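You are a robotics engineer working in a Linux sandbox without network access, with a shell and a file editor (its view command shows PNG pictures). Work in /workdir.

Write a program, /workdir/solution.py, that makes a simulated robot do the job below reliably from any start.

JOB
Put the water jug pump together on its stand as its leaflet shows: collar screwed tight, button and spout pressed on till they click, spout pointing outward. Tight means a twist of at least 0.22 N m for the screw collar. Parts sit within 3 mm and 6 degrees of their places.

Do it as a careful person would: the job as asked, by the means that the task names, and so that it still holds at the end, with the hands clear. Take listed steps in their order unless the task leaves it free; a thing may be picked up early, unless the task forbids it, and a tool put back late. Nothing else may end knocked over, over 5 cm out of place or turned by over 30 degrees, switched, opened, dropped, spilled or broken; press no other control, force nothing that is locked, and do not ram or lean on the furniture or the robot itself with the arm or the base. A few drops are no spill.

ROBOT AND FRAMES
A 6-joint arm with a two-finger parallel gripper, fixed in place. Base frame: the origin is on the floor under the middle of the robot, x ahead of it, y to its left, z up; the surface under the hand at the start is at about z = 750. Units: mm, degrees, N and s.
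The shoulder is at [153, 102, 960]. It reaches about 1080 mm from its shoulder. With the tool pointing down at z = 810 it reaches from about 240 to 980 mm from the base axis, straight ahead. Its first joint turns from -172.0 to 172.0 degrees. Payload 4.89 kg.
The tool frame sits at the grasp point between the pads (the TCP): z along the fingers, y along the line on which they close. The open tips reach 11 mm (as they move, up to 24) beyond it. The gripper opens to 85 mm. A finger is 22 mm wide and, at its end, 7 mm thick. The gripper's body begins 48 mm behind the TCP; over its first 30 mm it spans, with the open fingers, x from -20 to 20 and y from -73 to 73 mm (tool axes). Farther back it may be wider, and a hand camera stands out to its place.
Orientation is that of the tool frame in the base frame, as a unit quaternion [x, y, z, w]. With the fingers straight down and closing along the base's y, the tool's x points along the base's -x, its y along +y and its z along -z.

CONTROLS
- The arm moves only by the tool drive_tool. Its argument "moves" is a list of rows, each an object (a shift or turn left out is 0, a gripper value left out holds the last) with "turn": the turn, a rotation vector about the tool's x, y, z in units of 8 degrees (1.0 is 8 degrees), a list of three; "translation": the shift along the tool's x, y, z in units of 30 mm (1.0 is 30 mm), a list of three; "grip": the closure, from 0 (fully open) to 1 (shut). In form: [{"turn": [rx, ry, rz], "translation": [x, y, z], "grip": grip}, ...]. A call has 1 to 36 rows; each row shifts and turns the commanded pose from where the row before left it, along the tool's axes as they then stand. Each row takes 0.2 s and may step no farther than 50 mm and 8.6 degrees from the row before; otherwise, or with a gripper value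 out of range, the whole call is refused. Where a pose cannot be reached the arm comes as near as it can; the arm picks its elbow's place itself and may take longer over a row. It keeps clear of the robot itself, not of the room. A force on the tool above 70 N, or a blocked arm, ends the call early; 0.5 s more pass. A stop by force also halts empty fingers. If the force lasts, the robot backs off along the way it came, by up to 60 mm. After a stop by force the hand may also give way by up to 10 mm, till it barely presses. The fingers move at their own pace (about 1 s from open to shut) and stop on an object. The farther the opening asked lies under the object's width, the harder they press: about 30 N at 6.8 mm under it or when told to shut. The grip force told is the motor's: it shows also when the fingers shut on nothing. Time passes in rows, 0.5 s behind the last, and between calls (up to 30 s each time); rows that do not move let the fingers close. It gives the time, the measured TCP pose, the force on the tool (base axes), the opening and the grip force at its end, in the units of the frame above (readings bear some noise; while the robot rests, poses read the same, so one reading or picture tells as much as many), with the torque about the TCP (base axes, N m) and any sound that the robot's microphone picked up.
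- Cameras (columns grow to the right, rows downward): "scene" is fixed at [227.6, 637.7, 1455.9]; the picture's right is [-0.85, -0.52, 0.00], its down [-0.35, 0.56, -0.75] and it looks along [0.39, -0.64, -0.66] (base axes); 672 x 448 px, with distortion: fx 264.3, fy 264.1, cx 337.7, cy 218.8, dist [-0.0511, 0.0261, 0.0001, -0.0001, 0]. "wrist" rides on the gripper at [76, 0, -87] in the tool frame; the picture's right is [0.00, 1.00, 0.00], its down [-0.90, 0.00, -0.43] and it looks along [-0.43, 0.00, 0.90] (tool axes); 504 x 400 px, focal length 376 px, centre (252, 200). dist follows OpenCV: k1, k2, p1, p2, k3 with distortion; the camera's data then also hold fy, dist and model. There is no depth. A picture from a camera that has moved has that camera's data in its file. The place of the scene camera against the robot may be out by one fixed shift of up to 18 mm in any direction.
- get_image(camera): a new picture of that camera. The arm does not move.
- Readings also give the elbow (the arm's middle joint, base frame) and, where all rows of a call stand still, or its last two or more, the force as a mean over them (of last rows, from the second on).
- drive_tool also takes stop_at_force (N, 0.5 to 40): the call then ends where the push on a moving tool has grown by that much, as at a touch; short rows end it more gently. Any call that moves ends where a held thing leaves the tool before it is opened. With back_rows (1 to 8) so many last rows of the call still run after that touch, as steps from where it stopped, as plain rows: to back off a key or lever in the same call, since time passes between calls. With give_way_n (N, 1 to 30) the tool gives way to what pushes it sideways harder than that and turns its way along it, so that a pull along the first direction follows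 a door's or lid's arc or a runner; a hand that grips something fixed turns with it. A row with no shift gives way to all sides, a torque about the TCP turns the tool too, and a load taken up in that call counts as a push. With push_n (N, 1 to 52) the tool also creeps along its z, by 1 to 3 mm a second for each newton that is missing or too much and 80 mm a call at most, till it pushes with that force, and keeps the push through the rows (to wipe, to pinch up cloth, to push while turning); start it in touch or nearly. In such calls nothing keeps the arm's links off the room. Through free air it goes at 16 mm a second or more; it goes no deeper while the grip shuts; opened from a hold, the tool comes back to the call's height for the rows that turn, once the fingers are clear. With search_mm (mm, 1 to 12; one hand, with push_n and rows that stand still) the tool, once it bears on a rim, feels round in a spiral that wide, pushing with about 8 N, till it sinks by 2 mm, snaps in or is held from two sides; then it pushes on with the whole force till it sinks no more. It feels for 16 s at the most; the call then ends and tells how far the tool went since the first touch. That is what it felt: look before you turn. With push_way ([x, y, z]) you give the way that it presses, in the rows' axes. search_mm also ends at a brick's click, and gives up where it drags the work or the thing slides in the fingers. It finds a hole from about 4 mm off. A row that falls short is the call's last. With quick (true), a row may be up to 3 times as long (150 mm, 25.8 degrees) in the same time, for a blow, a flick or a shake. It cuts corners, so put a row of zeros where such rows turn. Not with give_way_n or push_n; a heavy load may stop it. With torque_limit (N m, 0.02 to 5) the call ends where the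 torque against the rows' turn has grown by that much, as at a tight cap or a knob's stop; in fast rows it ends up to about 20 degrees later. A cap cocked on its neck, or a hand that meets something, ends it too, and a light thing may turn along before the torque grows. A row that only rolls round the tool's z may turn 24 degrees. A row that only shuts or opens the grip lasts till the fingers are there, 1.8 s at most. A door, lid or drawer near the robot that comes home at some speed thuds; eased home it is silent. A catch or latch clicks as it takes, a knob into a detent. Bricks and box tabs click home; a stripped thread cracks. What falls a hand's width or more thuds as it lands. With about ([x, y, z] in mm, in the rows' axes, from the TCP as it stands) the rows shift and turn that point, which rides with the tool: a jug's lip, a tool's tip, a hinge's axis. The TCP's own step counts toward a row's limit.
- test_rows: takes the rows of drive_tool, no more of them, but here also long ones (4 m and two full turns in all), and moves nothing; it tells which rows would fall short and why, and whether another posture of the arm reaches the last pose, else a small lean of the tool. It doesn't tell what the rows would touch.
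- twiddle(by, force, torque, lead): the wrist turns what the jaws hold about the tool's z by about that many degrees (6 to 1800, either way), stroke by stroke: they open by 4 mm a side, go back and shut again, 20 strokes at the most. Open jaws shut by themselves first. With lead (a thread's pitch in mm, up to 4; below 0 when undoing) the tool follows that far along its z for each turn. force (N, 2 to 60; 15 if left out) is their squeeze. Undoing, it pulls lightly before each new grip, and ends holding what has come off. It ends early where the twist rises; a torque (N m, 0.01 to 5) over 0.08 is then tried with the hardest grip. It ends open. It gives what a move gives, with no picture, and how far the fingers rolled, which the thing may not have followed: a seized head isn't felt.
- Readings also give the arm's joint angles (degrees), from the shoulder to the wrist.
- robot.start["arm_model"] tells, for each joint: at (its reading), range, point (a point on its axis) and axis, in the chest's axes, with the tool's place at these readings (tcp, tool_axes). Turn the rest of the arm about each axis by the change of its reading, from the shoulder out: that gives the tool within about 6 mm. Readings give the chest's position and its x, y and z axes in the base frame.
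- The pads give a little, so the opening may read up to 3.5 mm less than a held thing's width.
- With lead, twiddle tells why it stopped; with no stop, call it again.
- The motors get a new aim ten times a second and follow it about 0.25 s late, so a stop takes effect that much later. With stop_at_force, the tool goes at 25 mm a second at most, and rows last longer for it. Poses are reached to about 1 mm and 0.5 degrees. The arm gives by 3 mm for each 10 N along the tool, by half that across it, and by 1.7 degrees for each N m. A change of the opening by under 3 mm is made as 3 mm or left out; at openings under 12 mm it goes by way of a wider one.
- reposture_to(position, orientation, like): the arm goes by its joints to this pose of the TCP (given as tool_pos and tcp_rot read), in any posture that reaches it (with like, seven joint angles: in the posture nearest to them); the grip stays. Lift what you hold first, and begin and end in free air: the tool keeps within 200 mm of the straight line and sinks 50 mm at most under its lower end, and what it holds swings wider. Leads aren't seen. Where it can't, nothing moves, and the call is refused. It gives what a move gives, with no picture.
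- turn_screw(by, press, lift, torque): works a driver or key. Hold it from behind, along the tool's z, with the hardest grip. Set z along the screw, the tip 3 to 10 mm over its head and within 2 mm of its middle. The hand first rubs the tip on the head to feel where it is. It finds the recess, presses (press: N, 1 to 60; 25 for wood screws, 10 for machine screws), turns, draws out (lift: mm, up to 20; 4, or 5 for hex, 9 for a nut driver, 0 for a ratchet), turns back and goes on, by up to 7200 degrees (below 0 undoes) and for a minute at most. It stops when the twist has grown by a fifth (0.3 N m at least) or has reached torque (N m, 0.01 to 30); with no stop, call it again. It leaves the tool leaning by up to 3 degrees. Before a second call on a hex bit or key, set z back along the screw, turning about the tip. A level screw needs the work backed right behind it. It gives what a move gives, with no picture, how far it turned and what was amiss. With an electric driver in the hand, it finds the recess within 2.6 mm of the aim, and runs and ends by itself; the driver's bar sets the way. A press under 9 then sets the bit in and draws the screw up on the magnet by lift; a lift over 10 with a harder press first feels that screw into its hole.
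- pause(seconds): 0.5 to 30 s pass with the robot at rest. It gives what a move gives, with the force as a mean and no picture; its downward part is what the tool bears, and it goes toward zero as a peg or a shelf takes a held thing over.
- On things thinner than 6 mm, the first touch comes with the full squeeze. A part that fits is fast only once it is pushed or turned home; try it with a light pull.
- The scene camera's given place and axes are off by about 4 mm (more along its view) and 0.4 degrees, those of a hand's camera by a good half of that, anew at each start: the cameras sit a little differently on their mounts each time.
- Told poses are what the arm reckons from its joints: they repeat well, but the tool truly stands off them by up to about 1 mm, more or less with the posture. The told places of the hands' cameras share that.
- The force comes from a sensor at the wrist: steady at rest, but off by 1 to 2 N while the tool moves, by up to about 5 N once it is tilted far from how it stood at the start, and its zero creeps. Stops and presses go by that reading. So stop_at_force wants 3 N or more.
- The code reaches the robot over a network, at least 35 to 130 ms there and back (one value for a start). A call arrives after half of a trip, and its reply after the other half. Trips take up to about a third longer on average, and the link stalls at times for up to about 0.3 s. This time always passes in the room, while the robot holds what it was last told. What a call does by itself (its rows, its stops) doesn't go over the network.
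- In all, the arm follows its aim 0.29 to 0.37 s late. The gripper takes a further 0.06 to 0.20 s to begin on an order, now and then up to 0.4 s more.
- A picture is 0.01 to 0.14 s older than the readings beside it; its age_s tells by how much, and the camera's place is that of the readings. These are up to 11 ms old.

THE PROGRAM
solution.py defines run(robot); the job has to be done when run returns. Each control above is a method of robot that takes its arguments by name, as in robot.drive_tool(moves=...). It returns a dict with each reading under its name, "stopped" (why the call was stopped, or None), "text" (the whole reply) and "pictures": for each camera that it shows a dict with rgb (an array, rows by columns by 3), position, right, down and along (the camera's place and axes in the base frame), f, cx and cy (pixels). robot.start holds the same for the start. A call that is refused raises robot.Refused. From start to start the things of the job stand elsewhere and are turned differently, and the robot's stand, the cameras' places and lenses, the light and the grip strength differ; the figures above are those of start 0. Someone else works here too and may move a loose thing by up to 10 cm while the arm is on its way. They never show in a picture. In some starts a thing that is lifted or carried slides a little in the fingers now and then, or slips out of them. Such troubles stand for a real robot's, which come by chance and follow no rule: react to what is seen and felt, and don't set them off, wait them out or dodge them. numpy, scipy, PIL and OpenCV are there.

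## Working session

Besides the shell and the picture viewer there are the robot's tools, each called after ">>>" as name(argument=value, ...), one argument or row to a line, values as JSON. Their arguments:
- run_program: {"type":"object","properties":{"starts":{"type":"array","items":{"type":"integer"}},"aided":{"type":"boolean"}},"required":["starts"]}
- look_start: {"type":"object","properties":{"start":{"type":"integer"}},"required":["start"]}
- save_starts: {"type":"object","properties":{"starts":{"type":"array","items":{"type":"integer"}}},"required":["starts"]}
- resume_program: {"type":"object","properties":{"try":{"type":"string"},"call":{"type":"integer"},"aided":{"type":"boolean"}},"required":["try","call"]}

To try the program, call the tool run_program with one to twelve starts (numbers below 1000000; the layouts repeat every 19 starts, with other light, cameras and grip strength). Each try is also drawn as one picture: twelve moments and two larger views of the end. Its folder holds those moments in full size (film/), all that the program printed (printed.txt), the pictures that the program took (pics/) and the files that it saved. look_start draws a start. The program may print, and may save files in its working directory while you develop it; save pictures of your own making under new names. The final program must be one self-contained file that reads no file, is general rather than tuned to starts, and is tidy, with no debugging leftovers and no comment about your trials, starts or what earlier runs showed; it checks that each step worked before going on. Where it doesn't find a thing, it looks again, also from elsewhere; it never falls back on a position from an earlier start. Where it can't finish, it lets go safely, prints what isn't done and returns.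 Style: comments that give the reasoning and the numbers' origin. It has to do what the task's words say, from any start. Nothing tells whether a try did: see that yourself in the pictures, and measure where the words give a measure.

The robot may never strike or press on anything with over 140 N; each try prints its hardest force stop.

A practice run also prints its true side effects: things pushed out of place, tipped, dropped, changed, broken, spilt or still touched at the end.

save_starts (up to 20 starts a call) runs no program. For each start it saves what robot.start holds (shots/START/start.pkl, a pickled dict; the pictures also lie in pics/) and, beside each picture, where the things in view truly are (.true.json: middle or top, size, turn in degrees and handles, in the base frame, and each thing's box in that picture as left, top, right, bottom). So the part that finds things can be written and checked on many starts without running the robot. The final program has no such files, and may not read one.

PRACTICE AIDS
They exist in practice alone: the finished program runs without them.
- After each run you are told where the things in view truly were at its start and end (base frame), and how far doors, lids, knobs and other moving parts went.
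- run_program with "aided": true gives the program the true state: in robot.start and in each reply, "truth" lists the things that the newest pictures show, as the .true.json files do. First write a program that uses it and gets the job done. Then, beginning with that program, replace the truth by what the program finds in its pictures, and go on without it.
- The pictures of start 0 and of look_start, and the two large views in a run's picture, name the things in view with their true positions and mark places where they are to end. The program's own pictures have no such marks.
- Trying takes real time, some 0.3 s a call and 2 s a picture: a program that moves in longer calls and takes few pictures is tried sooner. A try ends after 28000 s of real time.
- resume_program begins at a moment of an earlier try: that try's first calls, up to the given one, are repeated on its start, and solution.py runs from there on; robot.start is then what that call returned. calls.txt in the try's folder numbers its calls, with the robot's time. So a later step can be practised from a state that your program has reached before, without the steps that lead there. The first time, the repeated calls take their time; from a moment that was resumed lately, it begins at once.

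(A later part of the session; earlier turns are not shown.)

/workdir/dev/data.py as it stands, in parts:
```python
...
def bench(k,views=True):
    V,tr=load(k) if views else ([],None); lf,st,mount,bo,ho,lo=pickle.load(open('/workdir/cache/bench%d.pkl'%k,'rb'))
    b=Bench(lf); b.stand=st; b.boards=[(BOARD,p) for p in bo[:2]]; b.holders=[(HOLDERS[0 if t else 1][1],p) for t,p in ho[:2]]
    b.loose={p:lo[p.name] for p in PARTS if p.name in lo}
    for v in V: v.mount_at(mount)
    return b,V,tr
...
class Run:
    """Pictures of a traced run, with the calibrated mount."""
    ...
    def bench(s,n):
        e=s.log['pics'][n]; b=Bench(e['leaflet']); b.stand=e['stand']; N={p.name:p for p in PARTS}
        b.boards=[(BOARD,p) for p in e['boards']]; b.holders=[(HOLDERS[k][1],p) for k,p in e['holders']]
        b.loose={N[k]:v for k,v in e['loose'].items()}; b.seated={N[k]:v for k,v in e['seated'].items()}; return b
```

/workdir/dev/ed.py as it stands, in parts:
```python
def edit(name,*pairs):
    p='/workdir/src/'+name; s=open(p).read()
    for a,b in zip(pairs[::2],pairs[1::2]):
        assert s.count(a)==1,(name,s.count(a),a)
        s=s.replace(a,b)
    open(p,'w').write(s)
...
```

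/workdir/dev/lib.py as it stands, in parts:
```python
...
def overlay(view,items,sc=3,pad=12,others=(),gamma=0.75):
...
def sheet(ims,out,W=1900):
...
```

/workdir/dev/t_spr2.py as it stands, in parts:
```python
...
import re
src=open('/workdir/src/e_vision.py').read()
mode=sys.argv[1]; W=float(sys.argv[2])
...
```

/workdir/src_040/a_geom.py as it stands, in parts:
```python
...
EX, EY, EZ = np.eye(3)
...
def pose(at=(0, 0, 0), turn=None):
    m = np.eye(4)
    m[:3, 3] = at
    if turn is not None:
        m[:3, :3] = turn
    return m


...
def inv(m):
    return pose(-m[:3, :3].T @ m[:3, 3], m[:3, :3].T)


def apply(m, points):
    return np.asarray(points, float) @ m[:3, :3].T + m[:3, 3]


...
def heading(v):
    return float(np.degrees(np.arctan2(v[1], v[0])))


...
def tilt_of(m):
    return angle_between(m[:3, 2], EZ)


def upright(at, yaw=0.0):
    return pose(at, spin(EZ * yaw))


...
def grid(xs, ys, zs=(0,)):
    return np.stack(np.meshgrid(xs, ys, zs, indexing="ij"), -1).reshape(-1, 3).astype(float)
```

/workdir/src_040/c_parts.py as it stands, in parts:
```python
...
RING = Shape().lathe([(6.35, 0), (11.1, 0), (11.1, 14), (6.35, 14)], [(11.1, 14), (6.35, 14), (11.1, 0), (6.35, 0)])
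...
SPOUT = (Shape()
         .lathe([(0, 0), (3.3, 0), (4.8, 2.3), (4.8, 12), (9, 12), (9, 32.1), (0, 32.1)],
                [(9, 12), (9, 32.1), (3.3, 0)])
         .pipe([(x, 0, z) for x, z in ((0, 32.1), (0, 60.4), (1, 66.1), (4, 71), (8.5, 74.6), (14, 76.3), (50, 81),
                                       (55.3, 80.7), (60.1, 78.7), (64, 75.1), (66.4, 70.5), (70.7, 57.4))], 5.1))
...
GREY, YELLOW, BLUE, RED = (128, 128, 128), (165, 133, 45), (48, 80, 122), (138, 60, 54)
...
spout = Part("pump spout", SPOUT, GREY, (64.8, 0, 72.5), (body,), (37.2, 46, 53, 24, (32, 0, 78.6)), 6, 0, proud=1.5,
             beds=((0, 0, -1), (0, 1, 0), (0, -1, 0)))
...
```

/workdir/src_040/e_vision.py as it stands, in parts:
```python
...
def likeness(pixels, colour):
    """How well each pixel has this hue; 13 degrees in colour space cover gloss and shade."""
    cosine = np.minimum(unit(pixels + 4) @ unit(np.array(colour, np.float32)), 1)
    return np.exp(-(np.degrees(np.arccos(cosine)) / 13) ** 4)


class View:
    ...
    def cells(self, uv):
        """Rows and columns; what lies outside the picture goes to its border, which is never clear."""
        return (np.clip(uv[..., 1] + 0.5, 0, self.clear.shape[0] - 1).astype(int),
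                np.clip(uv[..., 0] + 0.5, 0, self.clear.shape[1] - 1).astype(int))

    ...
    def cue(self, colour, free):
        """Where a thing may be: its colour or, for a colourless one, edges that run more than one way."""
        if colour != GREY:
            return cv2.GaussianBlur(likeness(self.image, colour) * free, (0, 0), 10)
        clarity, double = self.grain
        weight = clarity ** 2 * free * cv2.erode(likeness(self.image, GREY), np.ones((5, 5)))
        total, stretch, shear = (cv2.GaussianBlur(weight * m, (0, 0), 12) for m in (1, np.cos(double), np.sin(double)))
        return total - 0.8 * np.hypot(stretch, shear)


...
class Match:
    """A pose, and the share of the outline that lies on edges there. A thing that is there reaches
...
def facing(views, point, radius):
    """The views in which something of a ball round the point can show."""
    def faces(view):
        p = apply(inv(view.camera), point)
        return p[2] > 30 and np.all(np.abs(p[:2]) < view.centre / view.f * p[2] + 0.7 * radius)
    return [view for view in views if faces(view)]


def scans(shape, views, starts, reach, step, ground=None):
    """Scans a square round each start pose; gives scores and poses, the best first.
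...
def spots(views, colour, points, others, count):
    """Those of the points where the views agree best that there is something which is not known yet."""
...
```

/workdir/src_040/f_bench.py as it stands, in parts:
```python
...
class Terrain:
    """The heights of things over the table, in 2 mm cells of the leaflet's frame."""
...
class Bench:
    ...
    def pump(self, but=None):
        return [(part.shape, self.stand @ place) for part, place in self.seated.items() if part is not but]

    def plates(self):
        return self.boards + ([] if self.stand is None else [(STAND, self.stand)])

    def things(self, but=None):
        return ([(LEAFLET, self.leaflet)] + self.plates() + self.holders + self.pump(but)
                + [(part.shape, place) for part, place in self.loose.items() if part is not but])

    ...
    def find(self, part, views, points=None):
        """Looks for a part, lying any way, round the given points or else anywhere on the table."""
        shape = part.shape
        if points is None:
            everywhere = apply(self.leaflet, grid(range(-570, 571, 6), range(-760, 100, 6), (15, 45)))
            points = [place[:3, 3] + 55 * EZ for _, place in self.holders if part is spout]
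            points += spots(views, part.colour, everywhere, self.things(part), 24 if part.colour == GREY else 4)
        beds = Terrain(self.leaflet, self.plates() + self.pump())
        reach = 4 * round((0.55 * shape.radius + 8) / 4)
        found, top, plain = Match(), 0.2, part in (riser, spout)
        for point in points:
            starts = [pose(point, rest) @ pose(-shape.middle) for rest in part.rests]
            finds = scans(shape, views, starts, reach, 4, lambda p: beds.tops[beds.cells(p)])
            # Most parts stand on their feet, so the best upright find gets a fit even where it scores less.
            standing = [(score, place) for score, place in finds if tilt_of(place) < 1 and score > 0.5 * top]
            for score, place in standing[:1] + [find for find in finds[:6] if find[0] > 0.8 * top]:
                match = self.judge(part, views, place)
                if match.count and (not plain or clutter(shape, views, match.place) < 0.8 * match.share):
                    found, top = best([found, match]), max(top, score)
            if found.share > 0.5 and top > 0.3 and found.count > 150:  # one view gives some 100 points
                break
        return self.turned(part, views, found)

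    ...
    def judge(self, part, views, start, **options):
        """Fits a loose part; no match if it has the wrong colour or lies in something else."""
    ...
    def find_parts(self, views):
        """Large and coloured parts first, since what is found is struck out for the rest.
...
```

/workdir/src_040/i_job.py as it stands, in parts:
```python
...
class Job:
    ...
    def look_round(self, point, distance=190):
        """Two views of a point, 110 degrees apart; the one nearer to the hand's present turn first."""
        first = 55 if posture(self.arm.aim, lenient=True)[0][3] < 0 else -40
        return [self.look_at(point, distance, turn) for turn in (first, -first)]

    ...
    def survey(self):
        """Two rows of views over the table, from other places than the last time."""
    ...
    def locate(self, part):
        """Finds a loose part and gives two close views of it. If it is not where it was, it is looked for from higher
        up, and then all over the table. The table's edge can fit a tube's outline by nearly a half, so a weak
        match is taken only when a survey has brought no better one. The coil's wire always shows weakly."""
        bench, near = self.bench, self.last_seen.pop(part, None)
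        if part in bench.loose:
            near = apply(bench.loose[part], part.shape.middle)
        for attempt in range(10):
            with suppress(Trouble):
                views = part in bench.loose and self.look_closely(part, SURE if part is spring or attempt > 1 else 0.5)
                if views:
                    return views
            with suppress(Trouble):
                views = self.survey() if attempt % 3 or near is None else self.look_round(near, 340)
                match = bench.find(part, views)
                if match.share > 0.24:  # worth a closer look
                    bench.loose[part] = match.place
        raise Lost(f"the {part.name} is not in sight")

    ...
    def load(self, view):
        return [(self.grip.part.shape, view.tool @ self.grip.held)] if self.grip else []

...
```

```bash
cd /workdir && cat > /tmp/q3.py <<'E'
exec(open('/workdir/dev/data.py').read())
run='041_start151'; R=Run(run)
V=[R(i) for i in range(4,14)]; b=R.bench(18); e=R.log['pics'][17]
ph=b.loose.pop(bellows); b.loose.pop(riser)
everywhere = apply(b.leaflet, grid(range(-570, 571, 6), range(-760, 100, 6), (15, 45)))
beds = Terrain(b.leaflet, b.plates() + b.pump())
for part in (bellows,ring):
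  shape=part.shape; reach = 4 * round((0.55 * shape.radius + 8) / 4)
  S=np.array(spots(V,part.colour,everywhere,b.things(part),24))
  for point in S[:4]:
    starts = [pose(point, rest) @ pose(-shape.middle) for rest in part.rests]
    finds = scans(shape, V, starts, reach, 4, lambda p: beds.tops[beds.cells(p)])
    print(part.name,point)
    for score, place in finds[:4]:
        m=b.judge(part,V,place); print('   %.2f'%score,place[:3,3],round(tilt_of(place)),'%.2f'%m.share,m.count)
t=e['truth']['valve ring']
ims=[overlay(v,[(RING,pose(np.array(t['centre'])-7*EZ))],sc=4,pad=40) for v in facing(V,np.array(t['centre']),10)]
sheet(ims,'/workdir/pics/a.png')
E
OMP_NUM_THREADS=1 python3 /tmp/q3.py
```

```text
pump bellows [729.99 149.7  764.99]
   0.27 [725.99 153.7  749.64] 0 0.36 1247
   0.24 [734.24 153.7  756.72] 23 0.38 1195
   0.24 [721.99 153.7  813.67] 180 0.40 1065
   0.23 [705.75 145.7  809.79] 158 0.31 918
pump bellows [734.01 -60.26 765.03]
   0.28 [747.89 -74.87 756.72] 23 0.34 1234
   0.28 [779.73 -57.89 763.09] 45 0.37 1163
   0.27 [739.89 -53.66 809.79] 158 0.37 1028
   0.27 [783.73 -66.64 763.09] 45 0.36 1089
pump bellows [367.64 268.78 764.99]
   0.13 [359.64 276.78 749.64] 0 0.15 512
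   0.12 [371.64 268.78 813.67] 180 0.00 0
   0.12 [377.77 262.17 756.72] 22 0.16 560
   0.12 [369.52 271.38 809.79] 158 0.00 0
pump bellows [740.7  -96.14 765.04]
   0.28 [738.58 -78.75 756.72] 23 0.34 1216
   0.26 [744.7  -68.14 813.67] 180 0.35 1070
   0.25 [742.58 -57.54 809.79] 158 0.35 1020
   0.25 [741.67 -59.91 800.5 ] 135 0.35 892
valve ring [642.58 640.12 794.91]
   0.32 [651.28 639.22 756.37] 45 0.00 0
   0.24 [636.52 651.62 756.37] 45 0.00 0
   0.18 [631.26 649.69 759.04] 68 0.00 0
   0.17 [631.92 653.8  753.06] 22 0.00 0
valve ring [870.54 644.49 794.9 ]
   0.27 [875.24 639.59 756.37] 45 0.00 0
   0.23 [852.48 647.98 756.37] 45 0.00 0
   0.19 [871.21 654.06 759.04] 68 0.00 0
   0.16 [852.54 654.34 759.04] 68 0.00 0
valve ring [696.57 641.15 794.91]
   0.31 [697.27 640.25 756.37] 45 0.00 0
   0.24 [689.25 650.72 759.04] 68 0.00 0
   0.20 [698.51 640.65 756.37] 45 0.00 0
   0.15 [691.81 653.41 756.37] 45 0.00 0
valve ring [606.7  633.43 794.91]
   0.30 [615.41 636.53 756.37] 45 0.00 0
   0.26 [616.65 640.93 756.37] 45 0.00 0
   0.10 [618.54 636.11 756.37] 45 0.00 0
   0.10 [620.65 641.93 756.37] 45 0.00 0
```

View /workdir/pics/a.png

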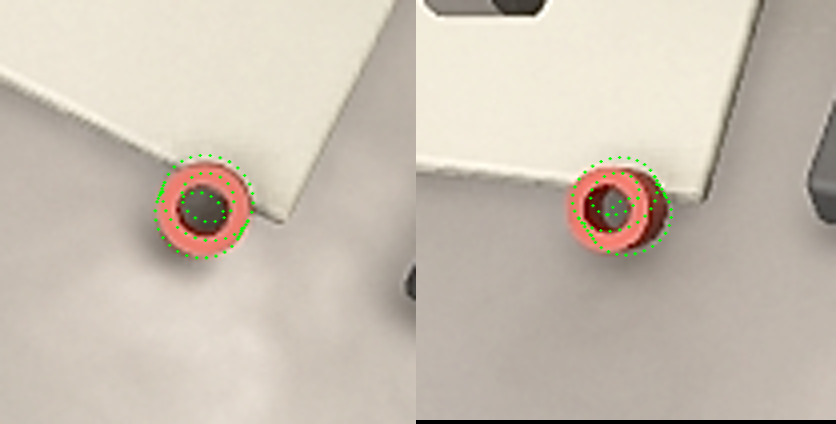

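```bash
cd /workdir && cat > /tmp/q3.py <<'E'
exec(open('/workdir/dev/data.py').read())
run='041_start151'; R=Run(run)
V=[R(i) for i in range(4,14)]; b=R.bench(18); e=R.log['pics'][17]
ph=b.loose.pop(bellows); b.loose.pop(riser)
everywhere = apply(b.leaflet, grid(range(-570, 571, 6), range(-760, 100, 6), (15, 45)))
beds = Terrain(b.leaflet, b.plates() + b.pump())
for part in (bellows,):
  shape=part.shape; reach = 4 * round((0.55 * shape.radius + 8) / 4)
  S=np.array(spots(V,part.colour,everywhere,b.things(part),24))
  for point in S[[1,3]]:
    starts = [pose(point, rest) @ pose(-shape.middle) for rest in part.rests]
    finds = scans(shape, V, starts, reach, 4, lambda p: beds.tops[beds.cells(p)])
    print(part.name,point,len(finds)); t0=time.time()
    print(['%.2f/%.2f'%(score,b.judge(part,V,place).share) for score, place in finds[:40]],time.time()-t0)
sheet([v.rgb[::-1,::-1,::-1].copy() for v in (V[0],V[9],V[4])],'/workdir/pics/a.png')
E
OMP_NUM_THREADS=1 python3 /tmp/q3.py
```

```text
pump bellows [734.01 -60.26 765.03] 82
['0.28/0.34', '0.28/0.37', '0.27/0.37', '0.27/0.36', '0.26/0.34', '0.26/0.39', '0.25/0.33', '0.25/0.38', '0.25/0.00', '0.25/0.64', '0.24/0.34', '0.24/0.34', '0.24/0.34', '0.24/0.35', '0.24/0.37', '0.24/0.39', '0.24/0.31', '0.23/0.36', '0.23/0.00', '0.22/0.39', '0.22/0.34', '0.22/0.31', '0.22/0.34', '0.21/0.34', '0.21/0.34', '0.21/0.27', '0.21/0.29', '0.21/0.32', '0.21/0.32', '0.21/0.32', '0.21/0.34', '0.20/0.29', '0.20/0.33', '0.20/0.34', '0.20/0.30', '0.20/0.29', '0.20/0.32', '0.20/0.27', '0.20/0.29', '0.20/0.31'] 3.570950746536255
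pump bellows [740.7  -96.14 765.04] 82
['0.28/0.34', '0.26/0.35', '0.25/0.35', '0.25/0.35', '0.25/0.34', '0.24/0.00', '0.24/0.35', '0.24/0.35', '0.24/0.31', '0.23/0.30', '0.23/0.38', '0.22/0.39', '0.22/0.32', '0.22/0.37', '0.22/0.29', '0.22/0.00', '0.22/0.64', '0.22/0.30', '0.22/0.33', '0.21/0.00', '0.21/0.32', '0.21/0.30', '0.21/0.32', '0.21/0.27', '0.21/0.31', '0.21/0.32', '0.21/0.27', '0.20/0.00', '0.20/0.35', '0.20/0.38', '0.20/0.36', '0.20/0.30', '0.20/0.28', '0.20/0.24', '0.19/0.30', '0.19/0.33', '0.19/0.34', '0.18/0.31', '0.18/0.32', '0.18/0.00'] 3.574180841445923
```

View /workdir/pics/a.png

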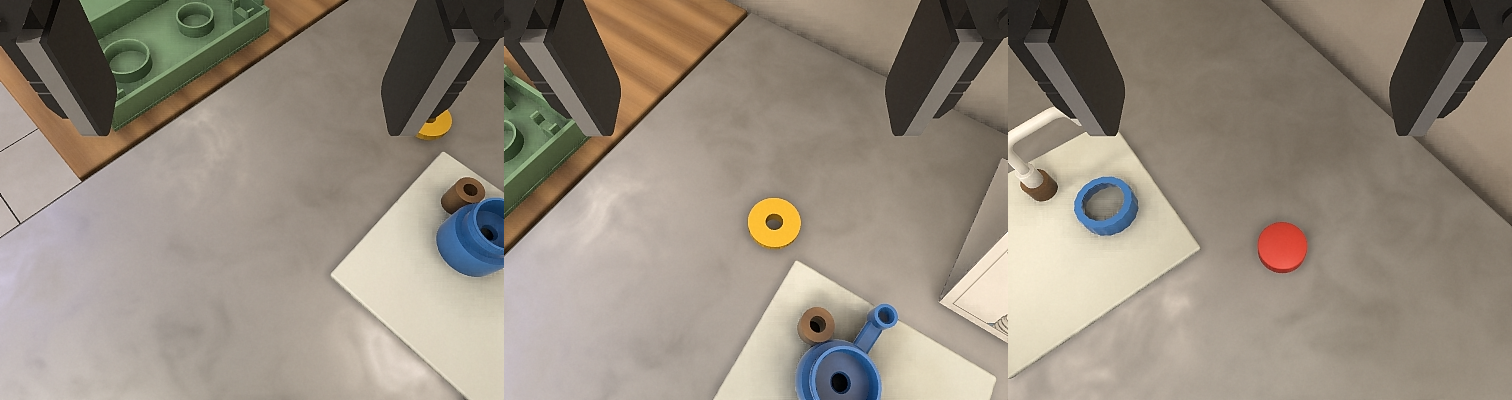

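```bash
cd /workdir && cat > /tmp/e.py <<'E'
exec(open('/workdir/dev/ed.py').read())
edit('e_vision.py','''        """Where a thing may be: its colour or, for a colourless one, edges that run more than one way."""
        if colour != GREY:
            return cv2.GaussianBlur(likeness(self.image, colour) * free, (0, 0), 10)
''','''        """Where a thing may be: a patch of its colour or, for a colourless one, edges that run more than one way."""
        if colour != GREY:
            patch, around = (cv2.GaussianBlur(likeness(self.image, colour) * free, (0, 0), size) for size in (10, 35))
            return patch - around  # wood is near to red and to yellow, but comes in wide fields
''')
edit('f_bench.py','''self.things(part), 24 if part.colour == GREY else 4)''','''self.things(part), 24 if part.colour == GREY else 10)''',
'''            for score, place in standing[:1] + [find for find in finds[:6] if find[0] > 0.8 * top]:
''','''            for score, place in standing[:1] + [find for find in finds[:count] if find[0] > bar * top]:
''',
'''        found, top, plain = Match(), 0.2, part in (riser, spout)
''','''        found, top, plain = Match(), 0.2, part in (riser, spout)
        count, least = (24, 0.7) if part is bellows else (6, 0.8)  # its folds score much the same in many poses
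''')
edit('f_bench.py','> bar * top','> least * top')
edit('i_job.py','''                views = self.survey() if attempt % 3 or near is None else self.look_round(near, 340)
                match = bench.find(part, views)
''','''                wide = attempt % 3 or near is None
                views = self.survey() if wide else self.look_round(near, 340)
                if wide and attempt > 1:  # it may have been taken for another part
                    bench.find_parts(views)
                match = bench.find(part, views)
''')
E
python3 /tmp/e.py; cat dev/t_yaw.py; export OMP_NUM_THREADS=1; (python3 dev/t_survey.py runs/041_* runs/039_start13[7-9] runs/039_start14[0-2] > /tmp/s1.txt 2>&1 &) ; python3 dev/t_survey.py runs/039_start14[3-8] ; sleep 30; cat /tmp/s1.txt; python3 dev/t_yaw.py 036 037 038 039 040
```

```text
exec(open('/workdir/dev/lib.py').read())
import re
rows=[]
for f in sorted(sum([glob.glob('/workdir/runs/%s_*/log.pkl'%r) for r in sys.argv[1:]],[])):
    if 'together' not in open(f.replace('log.pkl','printed.txt')).read(): continue
    L=pickle.load(open(f,'rb'))['pics']; e=L[max(L)]; tr=e['truth']; s=tr['pump stand']; t=tr['pump spout']
    T=open(f.replace('log.pkl','trace.txt')).read()
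    n=int(re.search(r'\d+ +(\d+) +\d+ fit press button True',T)[1]); b=L[n+1]['seated']['pump body']; tb=L[n]['truth']
    tw=re.findall(r'T \[\S+ \S+ (\S+)\].*\n.*screw  True',T)[-1]
    S=upright((*s['centre'][:2],750),heading(e['stand'][:3,0]))@pose((-15,0,0))
    d=apply(inv(S),t['centre'])-apply(spout.seat,SPOUT.middle)
    rows.append((heading(b[:3,0]),apply(b,(64.8,0,40))[1],wrap(tb['pump body']['yaw']-heading(e['stand'][:3,0])),wrap(tr['pump body']['yaw']-heading(e['stand'][:3,0])),wrap(t['yaw']-heading(e['stand'][:3,0])),d[0],d[1],float(tw),wrap(s['yaw']-heading(e['stand'][:3,0]))))
a=np.array(sorted(rows)); print('estyaw esty | true before, after, spout | dx dy | twist standerr'); print(a.round(1))
039_start143 22s []
039_start144 38s ['riser tube 493 t176/0', 'pump spout 18 t7/2']
039_start145 22s ['pump spring 14 t23/0']
039_start146 18s []
039_start147 26s ['pump spring 15 t25/0']
039_start148 30s []
041_start151 40s []
041_start158 30s []
039_start138 19s []
039_start139 45s []
039_start140 20s []
estyaw esty | true before, after, spout | dx dy | twist standerr
[[-1.   0.4 -0.3  0.7 -0.3  0.1  0.1  0.6 -0.3]
 [-0.9  0.7 -0.4 -1.4 -1.4  0.2 -1.7  0.4 -0.4]
 [-0.7  0.7 -0.3 -0.3 -1.3  0.2 -0.5  0.5 -0.3]
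 [-0.7  0.7 -0.3  1.7  0.7 -0.6  1.9  0.5 -0.3]
 [-0.7  0.8 -0.9  0.1  0.1  0.4  0.5  0.4 -0.9]
 [-0.6  0.9 -0.9  1.1  1.1 -0.4  1.9  0.6  0.1]
 [-0.6  0.8 -0.1 -1.1 -0.1 -1.9 -1.1  0.7 -0.1]
 [-0.5  0.8 -0.2  0.8  0.8 -0.6  1.3  0.6 -0.2]
 [-0.5  0.8 -0.1  0.9  0.9 -0.9  1.7  0.5 -0.1]
 [-0.5  0.8  0.2  1.2  1.2 -0.8  1.4  0.5  0.2]
 [-0.5  1.  -0.2 -1.2 -2.2  0.2 -1.3  0.5 -0.2]
 [-0.5  0.8  0.3  0.3 -0.7  0.1  0.5  0.5  0.3]
 [-0.5  0.4  0.  -1.  -2.   0.3 -2.   0.5  0. ]
 [-0.5  0.6 -0.1  0.9 -0.1 -1.8  0.1  0.7 -0.1]
 [-0.4  0.7 -0.6  0.4  0.4 -0.5  1.2  0.6 -0.6]
 [-0.4  0.8 -0.1  0.9  1.9  0.3  1.9  0.5 -0.1]
 [-0.4  0.8 -0.9 -1.9 -1.9  0.1 -1.4  0.7  0.1]
 [-0.4  0.6 -0.6  0.4 -0.6 -0.6  0.1  0.5  0.4]
 [-0.4  1.  -0.5  1.5 -0.5 -1.   1.5  0.6  0.5]
 [-0.3  0.8 -0.4  0.6 -0.4 -1.6  0.1  0.7  0.6]
 [-0.3  1.  -0.7 -0.7 -1.7 -0.2 -2.   0.5  0.3]
 [-0.2  0.4 -0.3 -0.3 -1.3  0.1 -1.9  0.5 -0.3]
 [-0.2  1.   0.5 -0.5 -1.5  0.1 -0.3  0.7  0.5]
 [-0.2  0.6 -0.3  0.7 -0.3 -0.7  0.3  0.6 -0.3]
 [-0.2  0.9  0.4  1.4  1.4 -1.   1.9  0.5 -0.6]
 [-0.2  0.4 -0.3  0.7  0.7 -0.6  0.7  0.5 -0.3]
 [-0.1  1.  -0.1 -0.1 -0.1 -0.1  0.4  0.4 -0.1]
 [-0.1  0.9 -0.1 -0.1 -1.1 -0.3 -1.5  0.5 -0.1]
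 [-0.1  1.  -0.2 -1.2 -1.2 -0.6 -1.9  0.6 -0.2]
 [ 0.   0.5  0.1  1.1  1.1 -0.8  1.6  0.6  0.1]
 [ 0.  -0.  -0.  -0.  -0.   0.2 -0.9  0.5 -0. ]
 [ 0.   0.3  0.3  1.3 -0.7 -0.1  0.9  0.5  0.3]
 [ 0.   0.4  0.1 -0.9 -1.9 -0.  -1.7  0.5  0.1]
 [ 0.1 -0.3  0.8 -1.2 -1.2  0.5 -1.   0.4 -0.2]
 [ 0.1  0.6 -0.  -1.  -2.  -0.9 -2.   0.4 -0. ]
 [ 0.1  1.1 -0.  -2.  -2.  -0.5 -2.1  0.6 -0. ]
 [ 0.2 -0.1 -0.1 -1.1 -2.1 -0.9 -2.1  0.5 -0.1]
 [ 0.2 -0.4 -0.7 -0.7 -0.7 -0.4 -0.5  0.6 -1.7]
 [ 0.3  0.6  0.1  1.1 -0.9 -0.7  1.3  0.7  0.1]
 [ 0.4  0.3 -0.1 -2.1 -2.1 -0.2 -2.5  0.6 -0.1]
 [ 0.4  0.7  0.6  1.6  0.6 -0.9  1.3  0.5  0.6]
 [ 0.4  0.9  0.2  2.2  2.2 -0.9  2.3  0.5  0.2]
 [ 0.5 -0.4  0.1 -0.9 -0.9 -0.1 -0.8  0.5  0.1]
 [ 0.9  0.   1.1  1.1  0.1 -0.3  0.2  0.4  0.1]
 [ 1.   0.5  0.9 -0.1 -2.1  0.2 -1.5  0.4 -0.1]
 [ 1.   0.3  0.9 -0.1 -0.1 -0.8 -0.1  0.5 -0.1]]
```

```bash
cd /workdir && cat /tmp/s1.txt; cat > /tmp/y.py <<'E'
exec(open('/workdir/dev/lib.py').read())
import re
rows=[]
for f in sorted(sum([glob.glob('/workdir/runs/%s_*/log.pkl'%r) for r in sys.argv[1:]],[])):
    if 'together' not in open(f.replace('log.pkl','printed.txt')).read(): continue
    L=pickle.load(open(f,'rb'))['pics']; e=L[max(L)]; tr=e['truth']
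    if not tr: continue
    s=tr['pump stand']; t=tr['pump spout']
    T=open(f.replace('log.pkl','trace.txt')).read()
    m=re.findall(r'(\d+) +\d+ +\d+ +inspect pump spout \S+ \[([^\]]*)\] t(\S+) y(\S+)',T)[-1]
    P=upright([float(x) for x in m[1].split()],float(m[3]))
    S=upright((*s['centre'][:2],750),heading(e['stand'][:3,0]))@pose((-15,0,0))
    d=apply(inv(S),t['centre'])-apply(spout.seat,SPOUT.middle)
    print(f.split('/')[-2],m[0],'true %.1f  est %.1f  rel body %.1f foot %.1f tilt %s yaw %s corr %d'%(d[1],apply(P,SPOUT.middle)[1],apply(P,SPOUT.middle)[1]-e['seated']['pump body'][1,3],P[1,3],m[2],m[3],T.count('> correct_spout')))
E
python3 /tmp/y.py 036 037 038 039 041 | sort -k4 -n; cat src/g_plan.py src/h_arm.py
```

```text
041_start151 40s []
041_start158 30s []
039_start138 19s []
039_start139 45s []
039_start140 20s []
039_start141 48s ['neck bung 1 t11/0']
039_start142 21s ['pump spring 4 t10/0']
036_start109 405 true -2.5  est -2.1  rel body -1.7 foot -0.9 tilt 0.0 yaw -2 corr 0
039_start131 403 true -2.1  est -2.3  rel body -1.8 foot -1.1 tilt 0.0 yaw -2 corr 0
039_start142 560 true -2.1  est -1.5  rel body -2.0 foot -0.9 tilt 0.0 yaw -1 corr 0
038_start130 397 true -2.0  est -1.7  rel body -2.4 foot -0.5 tilt 0.0 yaw -2 corr 0
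039_start145 402 true -2.0  est -2.3  rel body -2.6 foot -1.1 tilt 0.0 yaw -2 corr 0
039_start147 450 true -2.0  est -2.1  rel body -3.2 foot -0.9 tilt 0.0 yaw -2 corr 0
038_start129 427 true -1.9  est -2.3  rel body -1.6 foot -1.1 tilt 0.0 yaw -2 corr 1
039_start146 398 true -1.9  est -2.4  rel body -3.4 foot -1.2 tilt 0.0 yaw -2 corr 0
036_start111 432 true -1.7  est -2.0  rel body -3.3 foot -0.8 tilt 0.0 yaw -2 corr 0
039_start144 436 true -1.7  est -1.9  rel body -1.8 foot -0.7 tilt 0.0 yaw -2 corr 0
041_start158 427 true -1.7  est -1.5  rel body -0.9 foot -0.9 tilt 0.0 yaw -1 corr 1
038_start128 460 true -1.5  est -1.5  rel body -0.6 foot -0.9 tilt 0.0 yaw -1 corr 1
038_start136 629 true -1.5  est -1.7  rel body -0.7 foot -0.5 tilt 0.0 yaw -2 corr 0
036_start110 444 true -1.4  est -1.7  rel body -2.8 foot -1.1 tilt 0.0 yaw -1 corr 0
037_start113 402 true -1.3  est -1.6  rel body -2.6 foot -0.4 tilt 0.0 yaw -2 corr 0
036_start107 618 true -1.1  est -0.9  rel body -0.4 foot -0.9 tilt 0.0 yaw 0 corr 1
038_start127 451 true -1.0  est -1.6  rel body -1.1 foot -1.0 tilt 0.0 yaw -1 corr 0
037_start118 431 true -0.9  est -0.3  rel body 0.1 foot -0.3 tilt 0.0 yaw 0 corr 0
037_start125 449 true -0.8  est -1.5  rel body -0.4 foot -0.9 tilt 0.0 yaw -1 corr 0
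036_start113 609 true -0.5  est -1.2  rel body -2.3 foot -0.0 tilt 0.0 yaw -2 corr 0
039_start140 396 true -0.5  est 1.4  rel body 2.2 foot 0.8 tilt 0.0 yaw 1 corr 0
038_start126 413 true -0.3  est -1.4  rel body -2.1 foot -0.2 tilt 0.0 yaw -2 corr 0
037_start124 423 true -0.1  est -0.1  rel body 0.9 foot -0.1 tilt 0.0 yaw -0 corr 0
036_start101 539 true 0.1  est -0.4  rel body -0.4 foot -0.4 tilt 0.0 yaw -0 corr 1
036_start95 399 true 0.1  est 0.3  rel body -1.0 foot 0.3 tilt 0.0 yaw -0 corr 0
037_start119 414 true 0.1  est 0.5  rel body -0.4 foot 0.5 tilt 0.0 yaw -0 corr 0
037_start120 424 true 0.1  est 0.4  rel body -0.5 foot 0.4 tilt 0.0 yaw -0 corr 0
036_start106 537 true 0.2  est 0.7  rel body 1.9 foot 0.7 tilt 0.0 yaw -0 corr 0
037_start117 456 true 0.3  est 0.7  rel body 0.3 foot 0.7 tilt 0.0 yaw -0 corr 0
039_start148 398 true 0.4  est -0.0  rel body -0.8 foot 0.0 tilt 0.0 yaw 0 corr 0
036_start112 410 true 0.5  est 0.0  rel body -1.1 foot 0.6 tilt 0.0 yaw -1 corr 0
039_start141 403 true 0.5  est 1.1  rel body -0.2 foot 0.5 tilt 0.0 yaw 1 corr 0
037_start116 398 true 0.7  est 0.7  rel body 0.4 foot 0.7 tilt 0.0 yaw 0 corr 0
038_start134 421 true 0.9  est 0.0  rel body -0.0 foot 0.6 tilt 0.0 yaw -1 corr 0
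036_start102 506 true 1.2  est 0.5  rel body 0.5 foot 0.5 tilt 0.0 yaw 0 corr 2
037_start122 401 true 1.3  est 1.0  rel body -0.1 foot 1.0 tilt 0.0 yaw 0 corr 0
038_start135 399 true 1.3  est 0.3  rel body 0.3 foot 0.9 tilt 0.0 yaw -1 corr 0
039_start139 446 true 1.3  est 0.8  rel body 0.8 foot 0.8 tilt 0.0 yaw 0 corr 0
038_start137 428 true 1.4  est 1.4  rel body 0.3 foot 0.8 tilt 0.0 yaw 1 corr 0
037_start123 506 true 1.5  est 0.7  rel body -0.4 foot 1.3 tilt 0.0 yaw -1 corr 0
039_start143 432 true 1.6  est 1.2  rel body 1.0 foot 0.6 tilt 0.0 yaw 1 corr 0
038_start132 407 true 1.7  est 1.4  rel body 0.2 foot 0.8 tilt 0.0 yaw 1 corr 0
036_start108 512 true 1.9  est 1.8  rel body 0.5 foot 1.2 tilt 0.0 yaw 1 corr 0
036_start114 428 true 1.9  est 1.7  rel body 0.6 foot 1.1 tilt 0.0 yaw 1 corr 0
037_start121 399 true 1.9  est 2.7  rel body 1.8 foot 1.5 tilt 0.0 yaw 2 corr 0
038_start133 397 true 1.9  est 2.0  rel body 0.8 foot 1.4 tilt 0.0 yaw 1 corr 0
039_start138 399 true 2.3  est 2.6  rel body 2.3 foot 1.4 tilt 0.0 yaw 2 corr 0


# ---------------------------------------------------------------------------
# Planning: how to hold a part, and how to get about without touching anything.
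# ---------------------------------------------------------------------------
RELEASE = 8       # the fingers let go by opening this much
STAND_OFF = 60    # a grasp is approached, and left, from this far back along the fingers
JOINT = 45 * unit(grid((-1, 0, 1), (-1, 0, 1), (-1, 0)))  # the lower half of a wrist joint's housing


@lru_cache(maxsize=None)
def hand_points(gap):
    """Points all over the fingers, and all over the rest of the hand."""
    groups = [], []
    for low, high, room in zip(*hand_boxes(gap)):
        points = grid(*[np.linspace(a, b, int((b - a) / (2 + 2 * room)) + 2) for a, b in zip(low, high)])
        groups[int(room > 1)].append(points[((points == low) | (points == high)).any(1)])
    return [np.concatenate(group) for group in groups]


def hand_lack(terrain, tcp, gap, side=2):
    """How far the hand has to go up to be clear; its bulky parts are known less well and get more room."""
    fingers, rest = hand_points(round(gap))
    return max(terrain.lack(apply(tcp, fingers), side) + 0.5, terrain.lack(apply(tcp, rest), max(side, 8)) + 6)


def strain(terrain, tcp):
    """A cost for the arm's posture: infinite where it does not get there or would touch something."""
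    stance = posture(tcp)
    if stance is None or terrain.lack((stance[1][:, None] + JOINT).reshape(-1, 3), 20) > -10:
        return np.inf
    return abs(stance[0][3]) / 120 + angle_between(tcp[:3, 2], -EZ) / 12


def route(terrain, start, goal, gap, load, floor):
    """Poses from over start to over goal: an arc round the turret, pulled in if need be to pass the leaflet,
    that rises and falls once and keeps hand and load (points in the tool frame) 20 mm off all things."""
    ends = np.array([start[:3, 3], goal[:3, 3]]) - SHOULDER
    radii, angles = norm(ends[:, :2]), [posture(tcp, lenient=True)[0] for tcp in (start, goal)]
    count = int(max(norm(ends[1] - ends[0]) / 25, np.abs(angles[1] - angles[0]).max() / 8)) + 2
    found = []
    for side, pull in product((20, 8), (0, 80, 160, 240, 320)):
        if found and (side < 20 or pull > min(found, key=lambda pair: pair[0])[0] * 3):
            break
        path, heights = [], []
        for share in np.linspace(0, 1, count):
            radius = max(np.interp(share, (0, 1), radii) - pull * np.sin(np.pi * share), min(450, *radii))
            about = spin(EZ * (heading(ends[0]) + share * wrap(heading(ends[1]) - heading(ends[0]))))
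            tcp = pose(SHOULDER + about @ [radius, 0, np.interp(share, (0, 1), ends[:, 2])],
                       attitude(*(angles[0] + share * (angles[1] - angles[0]))))
            points = apply(tcp, np.r_[load, hand_points(round(gap))[0][::7]])
            lack = max(hand_lack(terrain, tcp, gap, side), terrain.lack(points, side)) + side
            path.append(tcp)
            heights.append(tcp[2, 3] + max(0, lack, floor - points[:, 2].min()))
        heights = np.maximum(heights, np.maximum(np.r_[heights[1:], 0], np.r_[0, heights[:-1]]))
        heights = np.minimum(np.maximum.accumulate(heights), np.maximum.accumulate(heights[::-1])[::-1])
        if heights.max() < TABLE + 600:
            path = [raised(tcp, z - tcp[2, 3]) for tcp, z in zip(path, heights)]
            fine = [strain(terrain, tcp) < np.inf for tcp in path[1:]]
            if all(fine) or not posture(start) and fine[-1] and fine == sorted(fine):  # it may start out of bounds
                found.append((heights.max() - max(start[2, 3], goal[2, 3]) + pull / 3, path))
    if not found:
        raise Trouble("no free way")
    return min(found, key=lambda pair: pair[0])[1]


class Grip:
    """A part in the fingers: its pose in the tool frame, and its width there."""

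    def __init__(self, part, held, width, cost=0.0):
        self.part, self.held, self.width, self.cost = part, held, width, cost
        self.sag = 0  # how much farther out it may hang

    @property
    def points(self):
        points = apply(self.held, self.part.shape.skin[::3])
        return np.r_[points, points + self.sag * EZ] if self.sag else points

    def clashes(self, gap):
        """Whether the hand, opened so far, meets the part on its way in."""
        low, high, room = hand_boxes(gap)
        low[:, 2] = -np.inf
        points = self.points[:, None]
        return bool(((points > low - room[:, None]) & (points < high + room[:, None])).all(2).any())


def in_fingers(grip, view, others):
    """The pose in the tool frame that the view shows a held part to have, if any. The pads keep it in their middle
    plane, but it may have slid along them or swung between them. The view tells the distance of the thin grey parts
    to 2 mm only, so these are taken to slide straight unless they are plainly elsewhere."""
    shape, pinch = grip.part.shape, pose(EZ * (tip_reach(grip.width) - 6))
    sure, better = (0.5, 1.6) if grip.part in (riser, spring, spout) else (SURE, 1.15)

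    def fitted(start, across, swung, turned):
        def nudged(x):
            return pinch @ pose(x[:3], spin(x[3:6])) @ inv(pinch) @ start @ upright((0, 0, 0), x[6])
        x, share, count = adjust(shape, [view], lambda x, _: inv(view.camera) @ view.tool @ nudged(x),
                                 (across, 0.2, 2, 0.5, swung, 0.5, turned), reaches=(6, 4, 2, 2), others=others)
        return Match(nudged(x), share, count)

    slides = grid(np.arange(-14, 15, 1.5), (0,), np.arange(-12, 28, 1.5)) @ view.tool[:3, :3].T
    swings = [pinch @ pose(turn=spin(EY * angle)) @ inv(pinch) for angle in range(-48, 49, 6)]
    finds = sorted((scan(shape, [view], view.tool @ swung @ grip.held, slides, 2) for swung in swings),
                   key=lambda find: -find[0])
    same = fitted(grip.held, *{spring: (0.03, 0.1, 4), spout: (0.03, 1.5, 0.5)}.get(grip.part, (2, 4, 4)))
    if same.count < 10:  # the pump hides it
        return grip.held
    other = best(fitted(inv(view.tool) @ place, 2, 4, 4) for _, place in finds[:4])
    if other.share > sure and other.count > 40 and other.merit > better * same.merit:
        return other.place
    return same.place if same.share > (0.23 if grip.part is spring else 0.28) else None


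@lru_cache(maxsize=None)
def grips(part):
    """All ways to pinch a part across its axis, the fingers slanting to that axis by up to 135 degrees.
    The pinch lies 4 mm inside the pads' ends; with a slant, as far inside one of their corners."""
    slants = [(sign * slant, corner)
              for slant, sign, corner in product((10, 20, 30, 45, 60, 120, 135), (1, -1), (7, -7))]
    found = []
    for (rank, point), (slant, corner), yaw in product(enumerate(part.pinches), slants + [(0, 0), (90, 0), (-90, 0)],
                                                       (0,) if part.shape.round else range(0, 360, 15)):
        inside = np.array([corner * np.clip(1.5 * np.sin(np.radians(2 * slant)), -1, 1), 0, -4])
        tips = pose(point, spin(EZ * yaw) @ spin(EY * slant) @ DOWN) @ pose(-inside)
        skin = apply(inv(tips), part.shape.skin)
        under = skin[(np.abs(skin[:, 0]) < 11) & (np.abs(skin[:, 2] + 19) < 19), 1]
        pinched = skin[norm((skin - inside)[:, ::2]) < 5, 1]
        if len(pinched) and np.abs(under).max() < np.ptp(pinched) / 2 + 1:
            width = 2 * np.abs(under).max()
            grip = Grip(part, pose(EZ * tip_reach(width)) @ inv(tips), width, rank + abs(slant) / 15)
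            if not grip.clashes(width + 3) and not grip.clashes(width + 14):
                found.append(grip)
    return found


def delivery(grip, goal, terrain, near=None):
    """The best way to bring a held part to its goal: a cost, the tool's pose with the part there, and how far
    above that it has to be let go so that the fingers can open. None if there is no way.
    The spout may go in pointing sideways if it must, to be turned afterwards."""
    part, found = grip.part, []
    for yaw in range(0, 360, 15) if part.shape.round else range(-135, 136, 15) if part is spout else (0,):
        if near is None or not part.shape.round:
            tcp = goal @ upright((0, 0, 0), yaw) @ inv(grip.held)
        else:  # counted from the part's present turn, so that it need not turn at all
            now = near @ grip.held
            tcp = pose(goal[:3, 3], spin(EZ * yaw) @ swing(now[:3, 2], EZ) @ now[:3, :3]) @ inv(grip.held)
        if angle_between(tcp[:3, 2], -EZ) < part.lean and posture(tcp):
            lift = max(0, *(hand_lack(terrain, tcp, grip.width + more) for more in (0, RELEASE)))
            if lift <= part.drop:
                cost = lift / 4 + (8 + abs(yaw) / 90) * (part is spout and yaw != 0)
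                cost += max(strain(terrain, raised(tcp, up)) for up in (0, 120))
                if near is not None and norm((tcp - near)[:2, 3]) < 40:
                    cost += norm(turn_of(inv(near) @ tcp)) / 5
                found.append((cost, tcp, lift))
    return min((way for way in found if way[0] < np.inf), key=lambda way: way[0], default=None)


def rest_for(grip):
    """How to set down a part that can't be delivered as it is held: a cost, the tool's orientation, and the direction
    in the tool frame that then settles downward. Upright if it can stand and the hand, leaning by 50 degrees at most,
    gets it near enough to that; else lying; else as it hangs."""
    part, found = grip.part, [(40, DOWN, EZ)]
    for rank, bed in enumerate(part.beds[:3]):
        down = grip.held[:3, :3] @ bed
        if rank and part.shape.round:  # it lies as well on any side, so take the one that faces away from the hand
            axis = grip.held[:3, 2]
            down = unit(EZ - axis[2] * axis + 1e-3 * grip.held[:3, 0])
        lean = angle_between(down, EZ)
        spare = (part.tip if rank == 0 else 12) if part.tip or rank else -90
        if lean - spare <= 50:
            eased = spin(unit(np.cross(down, EZ)) * max(0, lean - 45)) @ down
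            found.append((14 + 12 * bool(rank) + lean / 30, DOWN @ swing(eased, EZ), down))
    return min(found, key=lambda way: way[0])


def grasp(part, place, goal, terrain, near=None):
    """The best way to take a part from its place: a cost, the grip, the tool's pose and how far to open.
    One from which it can go straight to its goal is preferred to one that needs a second grasp."""
    places = [place] + [flipped(part, place)] * (part.reversible and tilt_of(place) > 60)
    if part.shape.round:  # turned about its axis, starting from where the fingers close level
        middle = apply(place, part.shape.middle)
        levels = [spin(EZ * heading(place[:3, 2])) @ spin(EY * tilt_of(place)) if tilt_of(place) > 5
                  else spin(EZ * outward(middle)) for place in places]
        places = [pose(middle, level @ spin(EZ * yaw)) @ pose(-part.shape.middle)
                  for level in levels for yaw in range(0, 360, 15)]
    options = []
    for grip in grips(part):
        for tcp in (place @ inv(grip.held) for place in places):
            if tcp[2, 2] < -0.55 and abs(tcp[2, 1]) < 0.45:
                turn = 0 if near is None else norm(turn_of(inv(near) @ tcp)) / 20
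                options.append((grip.cost + 6 * abs(tcp[2, 1]) + turn, grip, tcp))
    onward, choice = {}, (np.inf, None, None, None)
    for cost, grip, tcp in sorted(options, key=lambda option: option[0]):
        if cost + onward.get(grip, 0) >= choice[0] or not posture(tcp) or hand_lack(terrain, tcp, grip.width) > 0:
            continue
        # Wide open and with 6 mm to spare all round is best; less is accepted at a cost.
        for rank, (more, side) in enumerate(((20, 6), (14, 4), (10, 2))):
            opening = min(grip.width + more, FULL_GAP)
            if hand_lack(terrain, tcp, opening, side) <= 0:
                cost += 1.5 * rank + max(strain(terrain, raised(tcp @ pose(-EZ * back), up))
                                         for back, up in ((0, 0), (0, 70), (STAND_OFF, 70)))
                if cost < choice[0] and grip not in onward:
                    onward[grip] = (delivery(grip, goal, terrain) or rest_for(grip))[0]
                if cost + onward.get(grip, 0) < choice[0]:
                    choice = cost + onward[grip], grip, tcp, opening
                break
    return choice


def parking(grip, bench, near):
    """Tool poses for setting a held part down on a free patch of the table, turned so as to suit the next grasp."""
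    part, terrain = grip.part, bench.terrain()
    _, turn, down = rest_for(grip)
    spots = apply(bench.leaflet, grid(range(-420, 421, 20), range(-440, -139, 20)))
    # Free for 100 mm all round is best; and it should be near, and at a middling reach.
    cost = sum(100.0 * (terrain.height(spots, side) > TABLE + 0.1) for side in (40, 40, 40, 40, 70, 100))
    cost += 0.2 * norm((spots - near[:3, 3])[:, :2])
    cost += np.maximum(np.abs(norm((spots - SHOULDER)[:, :2]) - 580) - 120, 0)
    for spot in spots[np.argsort(cost)[:40]]:
        ways = []
        for yaw in range(0, 360, 30):
            tcp = pose((0, 0, 0), spin(EZ * yaw) @ turn)
            tcp[:3, 3] = spot - apply(tcp @ grip.held, part.shape.middle)
            fall = hand_lack(terrain, tcp, grip.width + RELEASE) - terrain.lack(apply(tcp, grip.points))
            if fall < 15:
                tcp = raised(tcp, terrain.lack(apply(tcp, grip.points)) + max(fall, 0))
                cost = max(fall, 0) + max(strain(terrain, raised(tcp, up)) for up in (0, 100))
                if cost < np.inf:
                    settled = swing(tcp[:3, :3] @ down, -EZ) @ (tcp @ grip.held)[:3, :3]
                    place = pose(spot, settled) @ pose(-part.shape.middle)
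                    place = raised(place, terrain.lack(apply(place, part.shape.skin)))
                    ways.append((cost + min(grasp(part, place, bench.goal(part), terrain)[0], 100), tcp))
        yield from (tcp for _, tcp in sorted(ways, key=lambda way: way[0])[:2])


def sights(terrain, mount, point, distance, turn):
    """Tool poses from which the camera sees a point, a little above the picture's middle and so over the fingers."""
    for more, aside, lean in product((0, 50, 100), (0, -25, 25), (0, 10, -10, 20, -20, 30, 40)):
        turned = pose(point, spin(EZ * outward(point)) @ spin(-EY * lean) @ spin(EZ * (turn + aside)) @ DOWN)
        tcp = turned @ pose(-apply(mount, (distance + more) * unit(np.array([0, -0.1, 1]))))
        clear = hand_lack(terrain, tcp, FULL_GAP, 20) < -20
        if clear and all(strain(terrain, raised(tcp, up)) < np.inf for up in (0, 40)):
            yield tcp


# ---------------------------------------------------------------------------
# The arm.
# ---------------------------------------------------------------------------
def between(a, b, share):
    return pose(a[:3, 3] + share * (b[:3, 3] - a[:3, 3]), a[:3, :3] @ spin(share * turn_of(inv(a) @ b)))


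def alike(a, b, shift, turn):
    return norm((a - b)[:3, 3]) < shift and norm(turn_of(inv(a) @ b)) < turn


class Arm:
    def __init__(self, robot):
        self.robot, self.reply = robot, robot.start
        self.aim = self.tcp  # rows count from the commanded pose, so it is tracked here
        self.clicked = False
        self.told_mount = self.mount = inv(self.tcp) @ camera_of(robot.start["pictures"]["wrist"])

    @property
    def tcp(self):
        return pose(self.reply["tool_pos"], Rotation.from_quat(self.reply["tcp_rot"]).as_matrix())

    @property
    def gap(self):
        return self.reply["finger_gap"]

    @property
    def squeezes(self):
        return self.reply["gripper_force"] > 6

    @property
    def torque(self):
        """About the vertical; above 0 the hand meets resistance to a turn that tightens."""
        return self.reply["ft_torque"][2]

    def look(self):
        return View(self.robot.get_image(camera="wrist")["pictures"]["wrist"], self.gap, self.told_mount, self.mount)

    def drive(self, rows, **options):
        """Runs the rows; tells whether they ran to their end and the tool got there."""
        self.reply = self.robot.drive_tool(moves=rows, **options)
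        self.clicked |= bool(re.search(r"heard:.*(snap|click)", self.reply["text"]))
        for row in rows:
            self.aim = self.aim @ pose(np.multiply(row.get("translation", [0, 0, 0]), 30),
                                       spin(np.multiply(row.get("turn", [0, 0, 0]), 8)))
        arrived = not self.reply["stopped"] and ("push_n" in options or alike(self.aim, self.tcp, 6, 3))
        # Landings scatter by 0.3 mm, so the tracked pose is only eased towards them, unless it is plainly off.
        self.aim = between(self.aim, self.tcp, 0.25) if arrived and alike(self.aim, self.tcp, 1.5, 0.7) else self.tcp
        return arrived

    def move(self, *path, step=45.0, **options):
        """Goes through the poses in straight lines, by at most step mm and 8 degrees a row."""
        rows, last = [], self.aim
        for start, goal in zip((self.aim, *path), path):
            count = int(max(norm((goal - start)[:3, 3]) / step, norm(turn_of(inv(start) @ goal)) / 8.2)) + 1
            for now in (between(start, goal, (i + 1) / count) for i in range(count)):
                change, last = inv(last) @ now, now
                rows.append({"translation": (change[:3, 3] / 30).tolist(), "turn": (turn_of(change) / 8).tolist()})
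        return all(self.drive(rows[i:i + 36], **options) for i in range(0, len(rows), 36))

    def roll(self, angle, count, **options):
        return self.drive([{"turn": [0, 0, angle / count / 8]}] * count, **options)

    def open_to(self, gap):
        self.drive([{"grip": float(np.clip(1 - gap / FULL_GAP, 0, 1))}])
```

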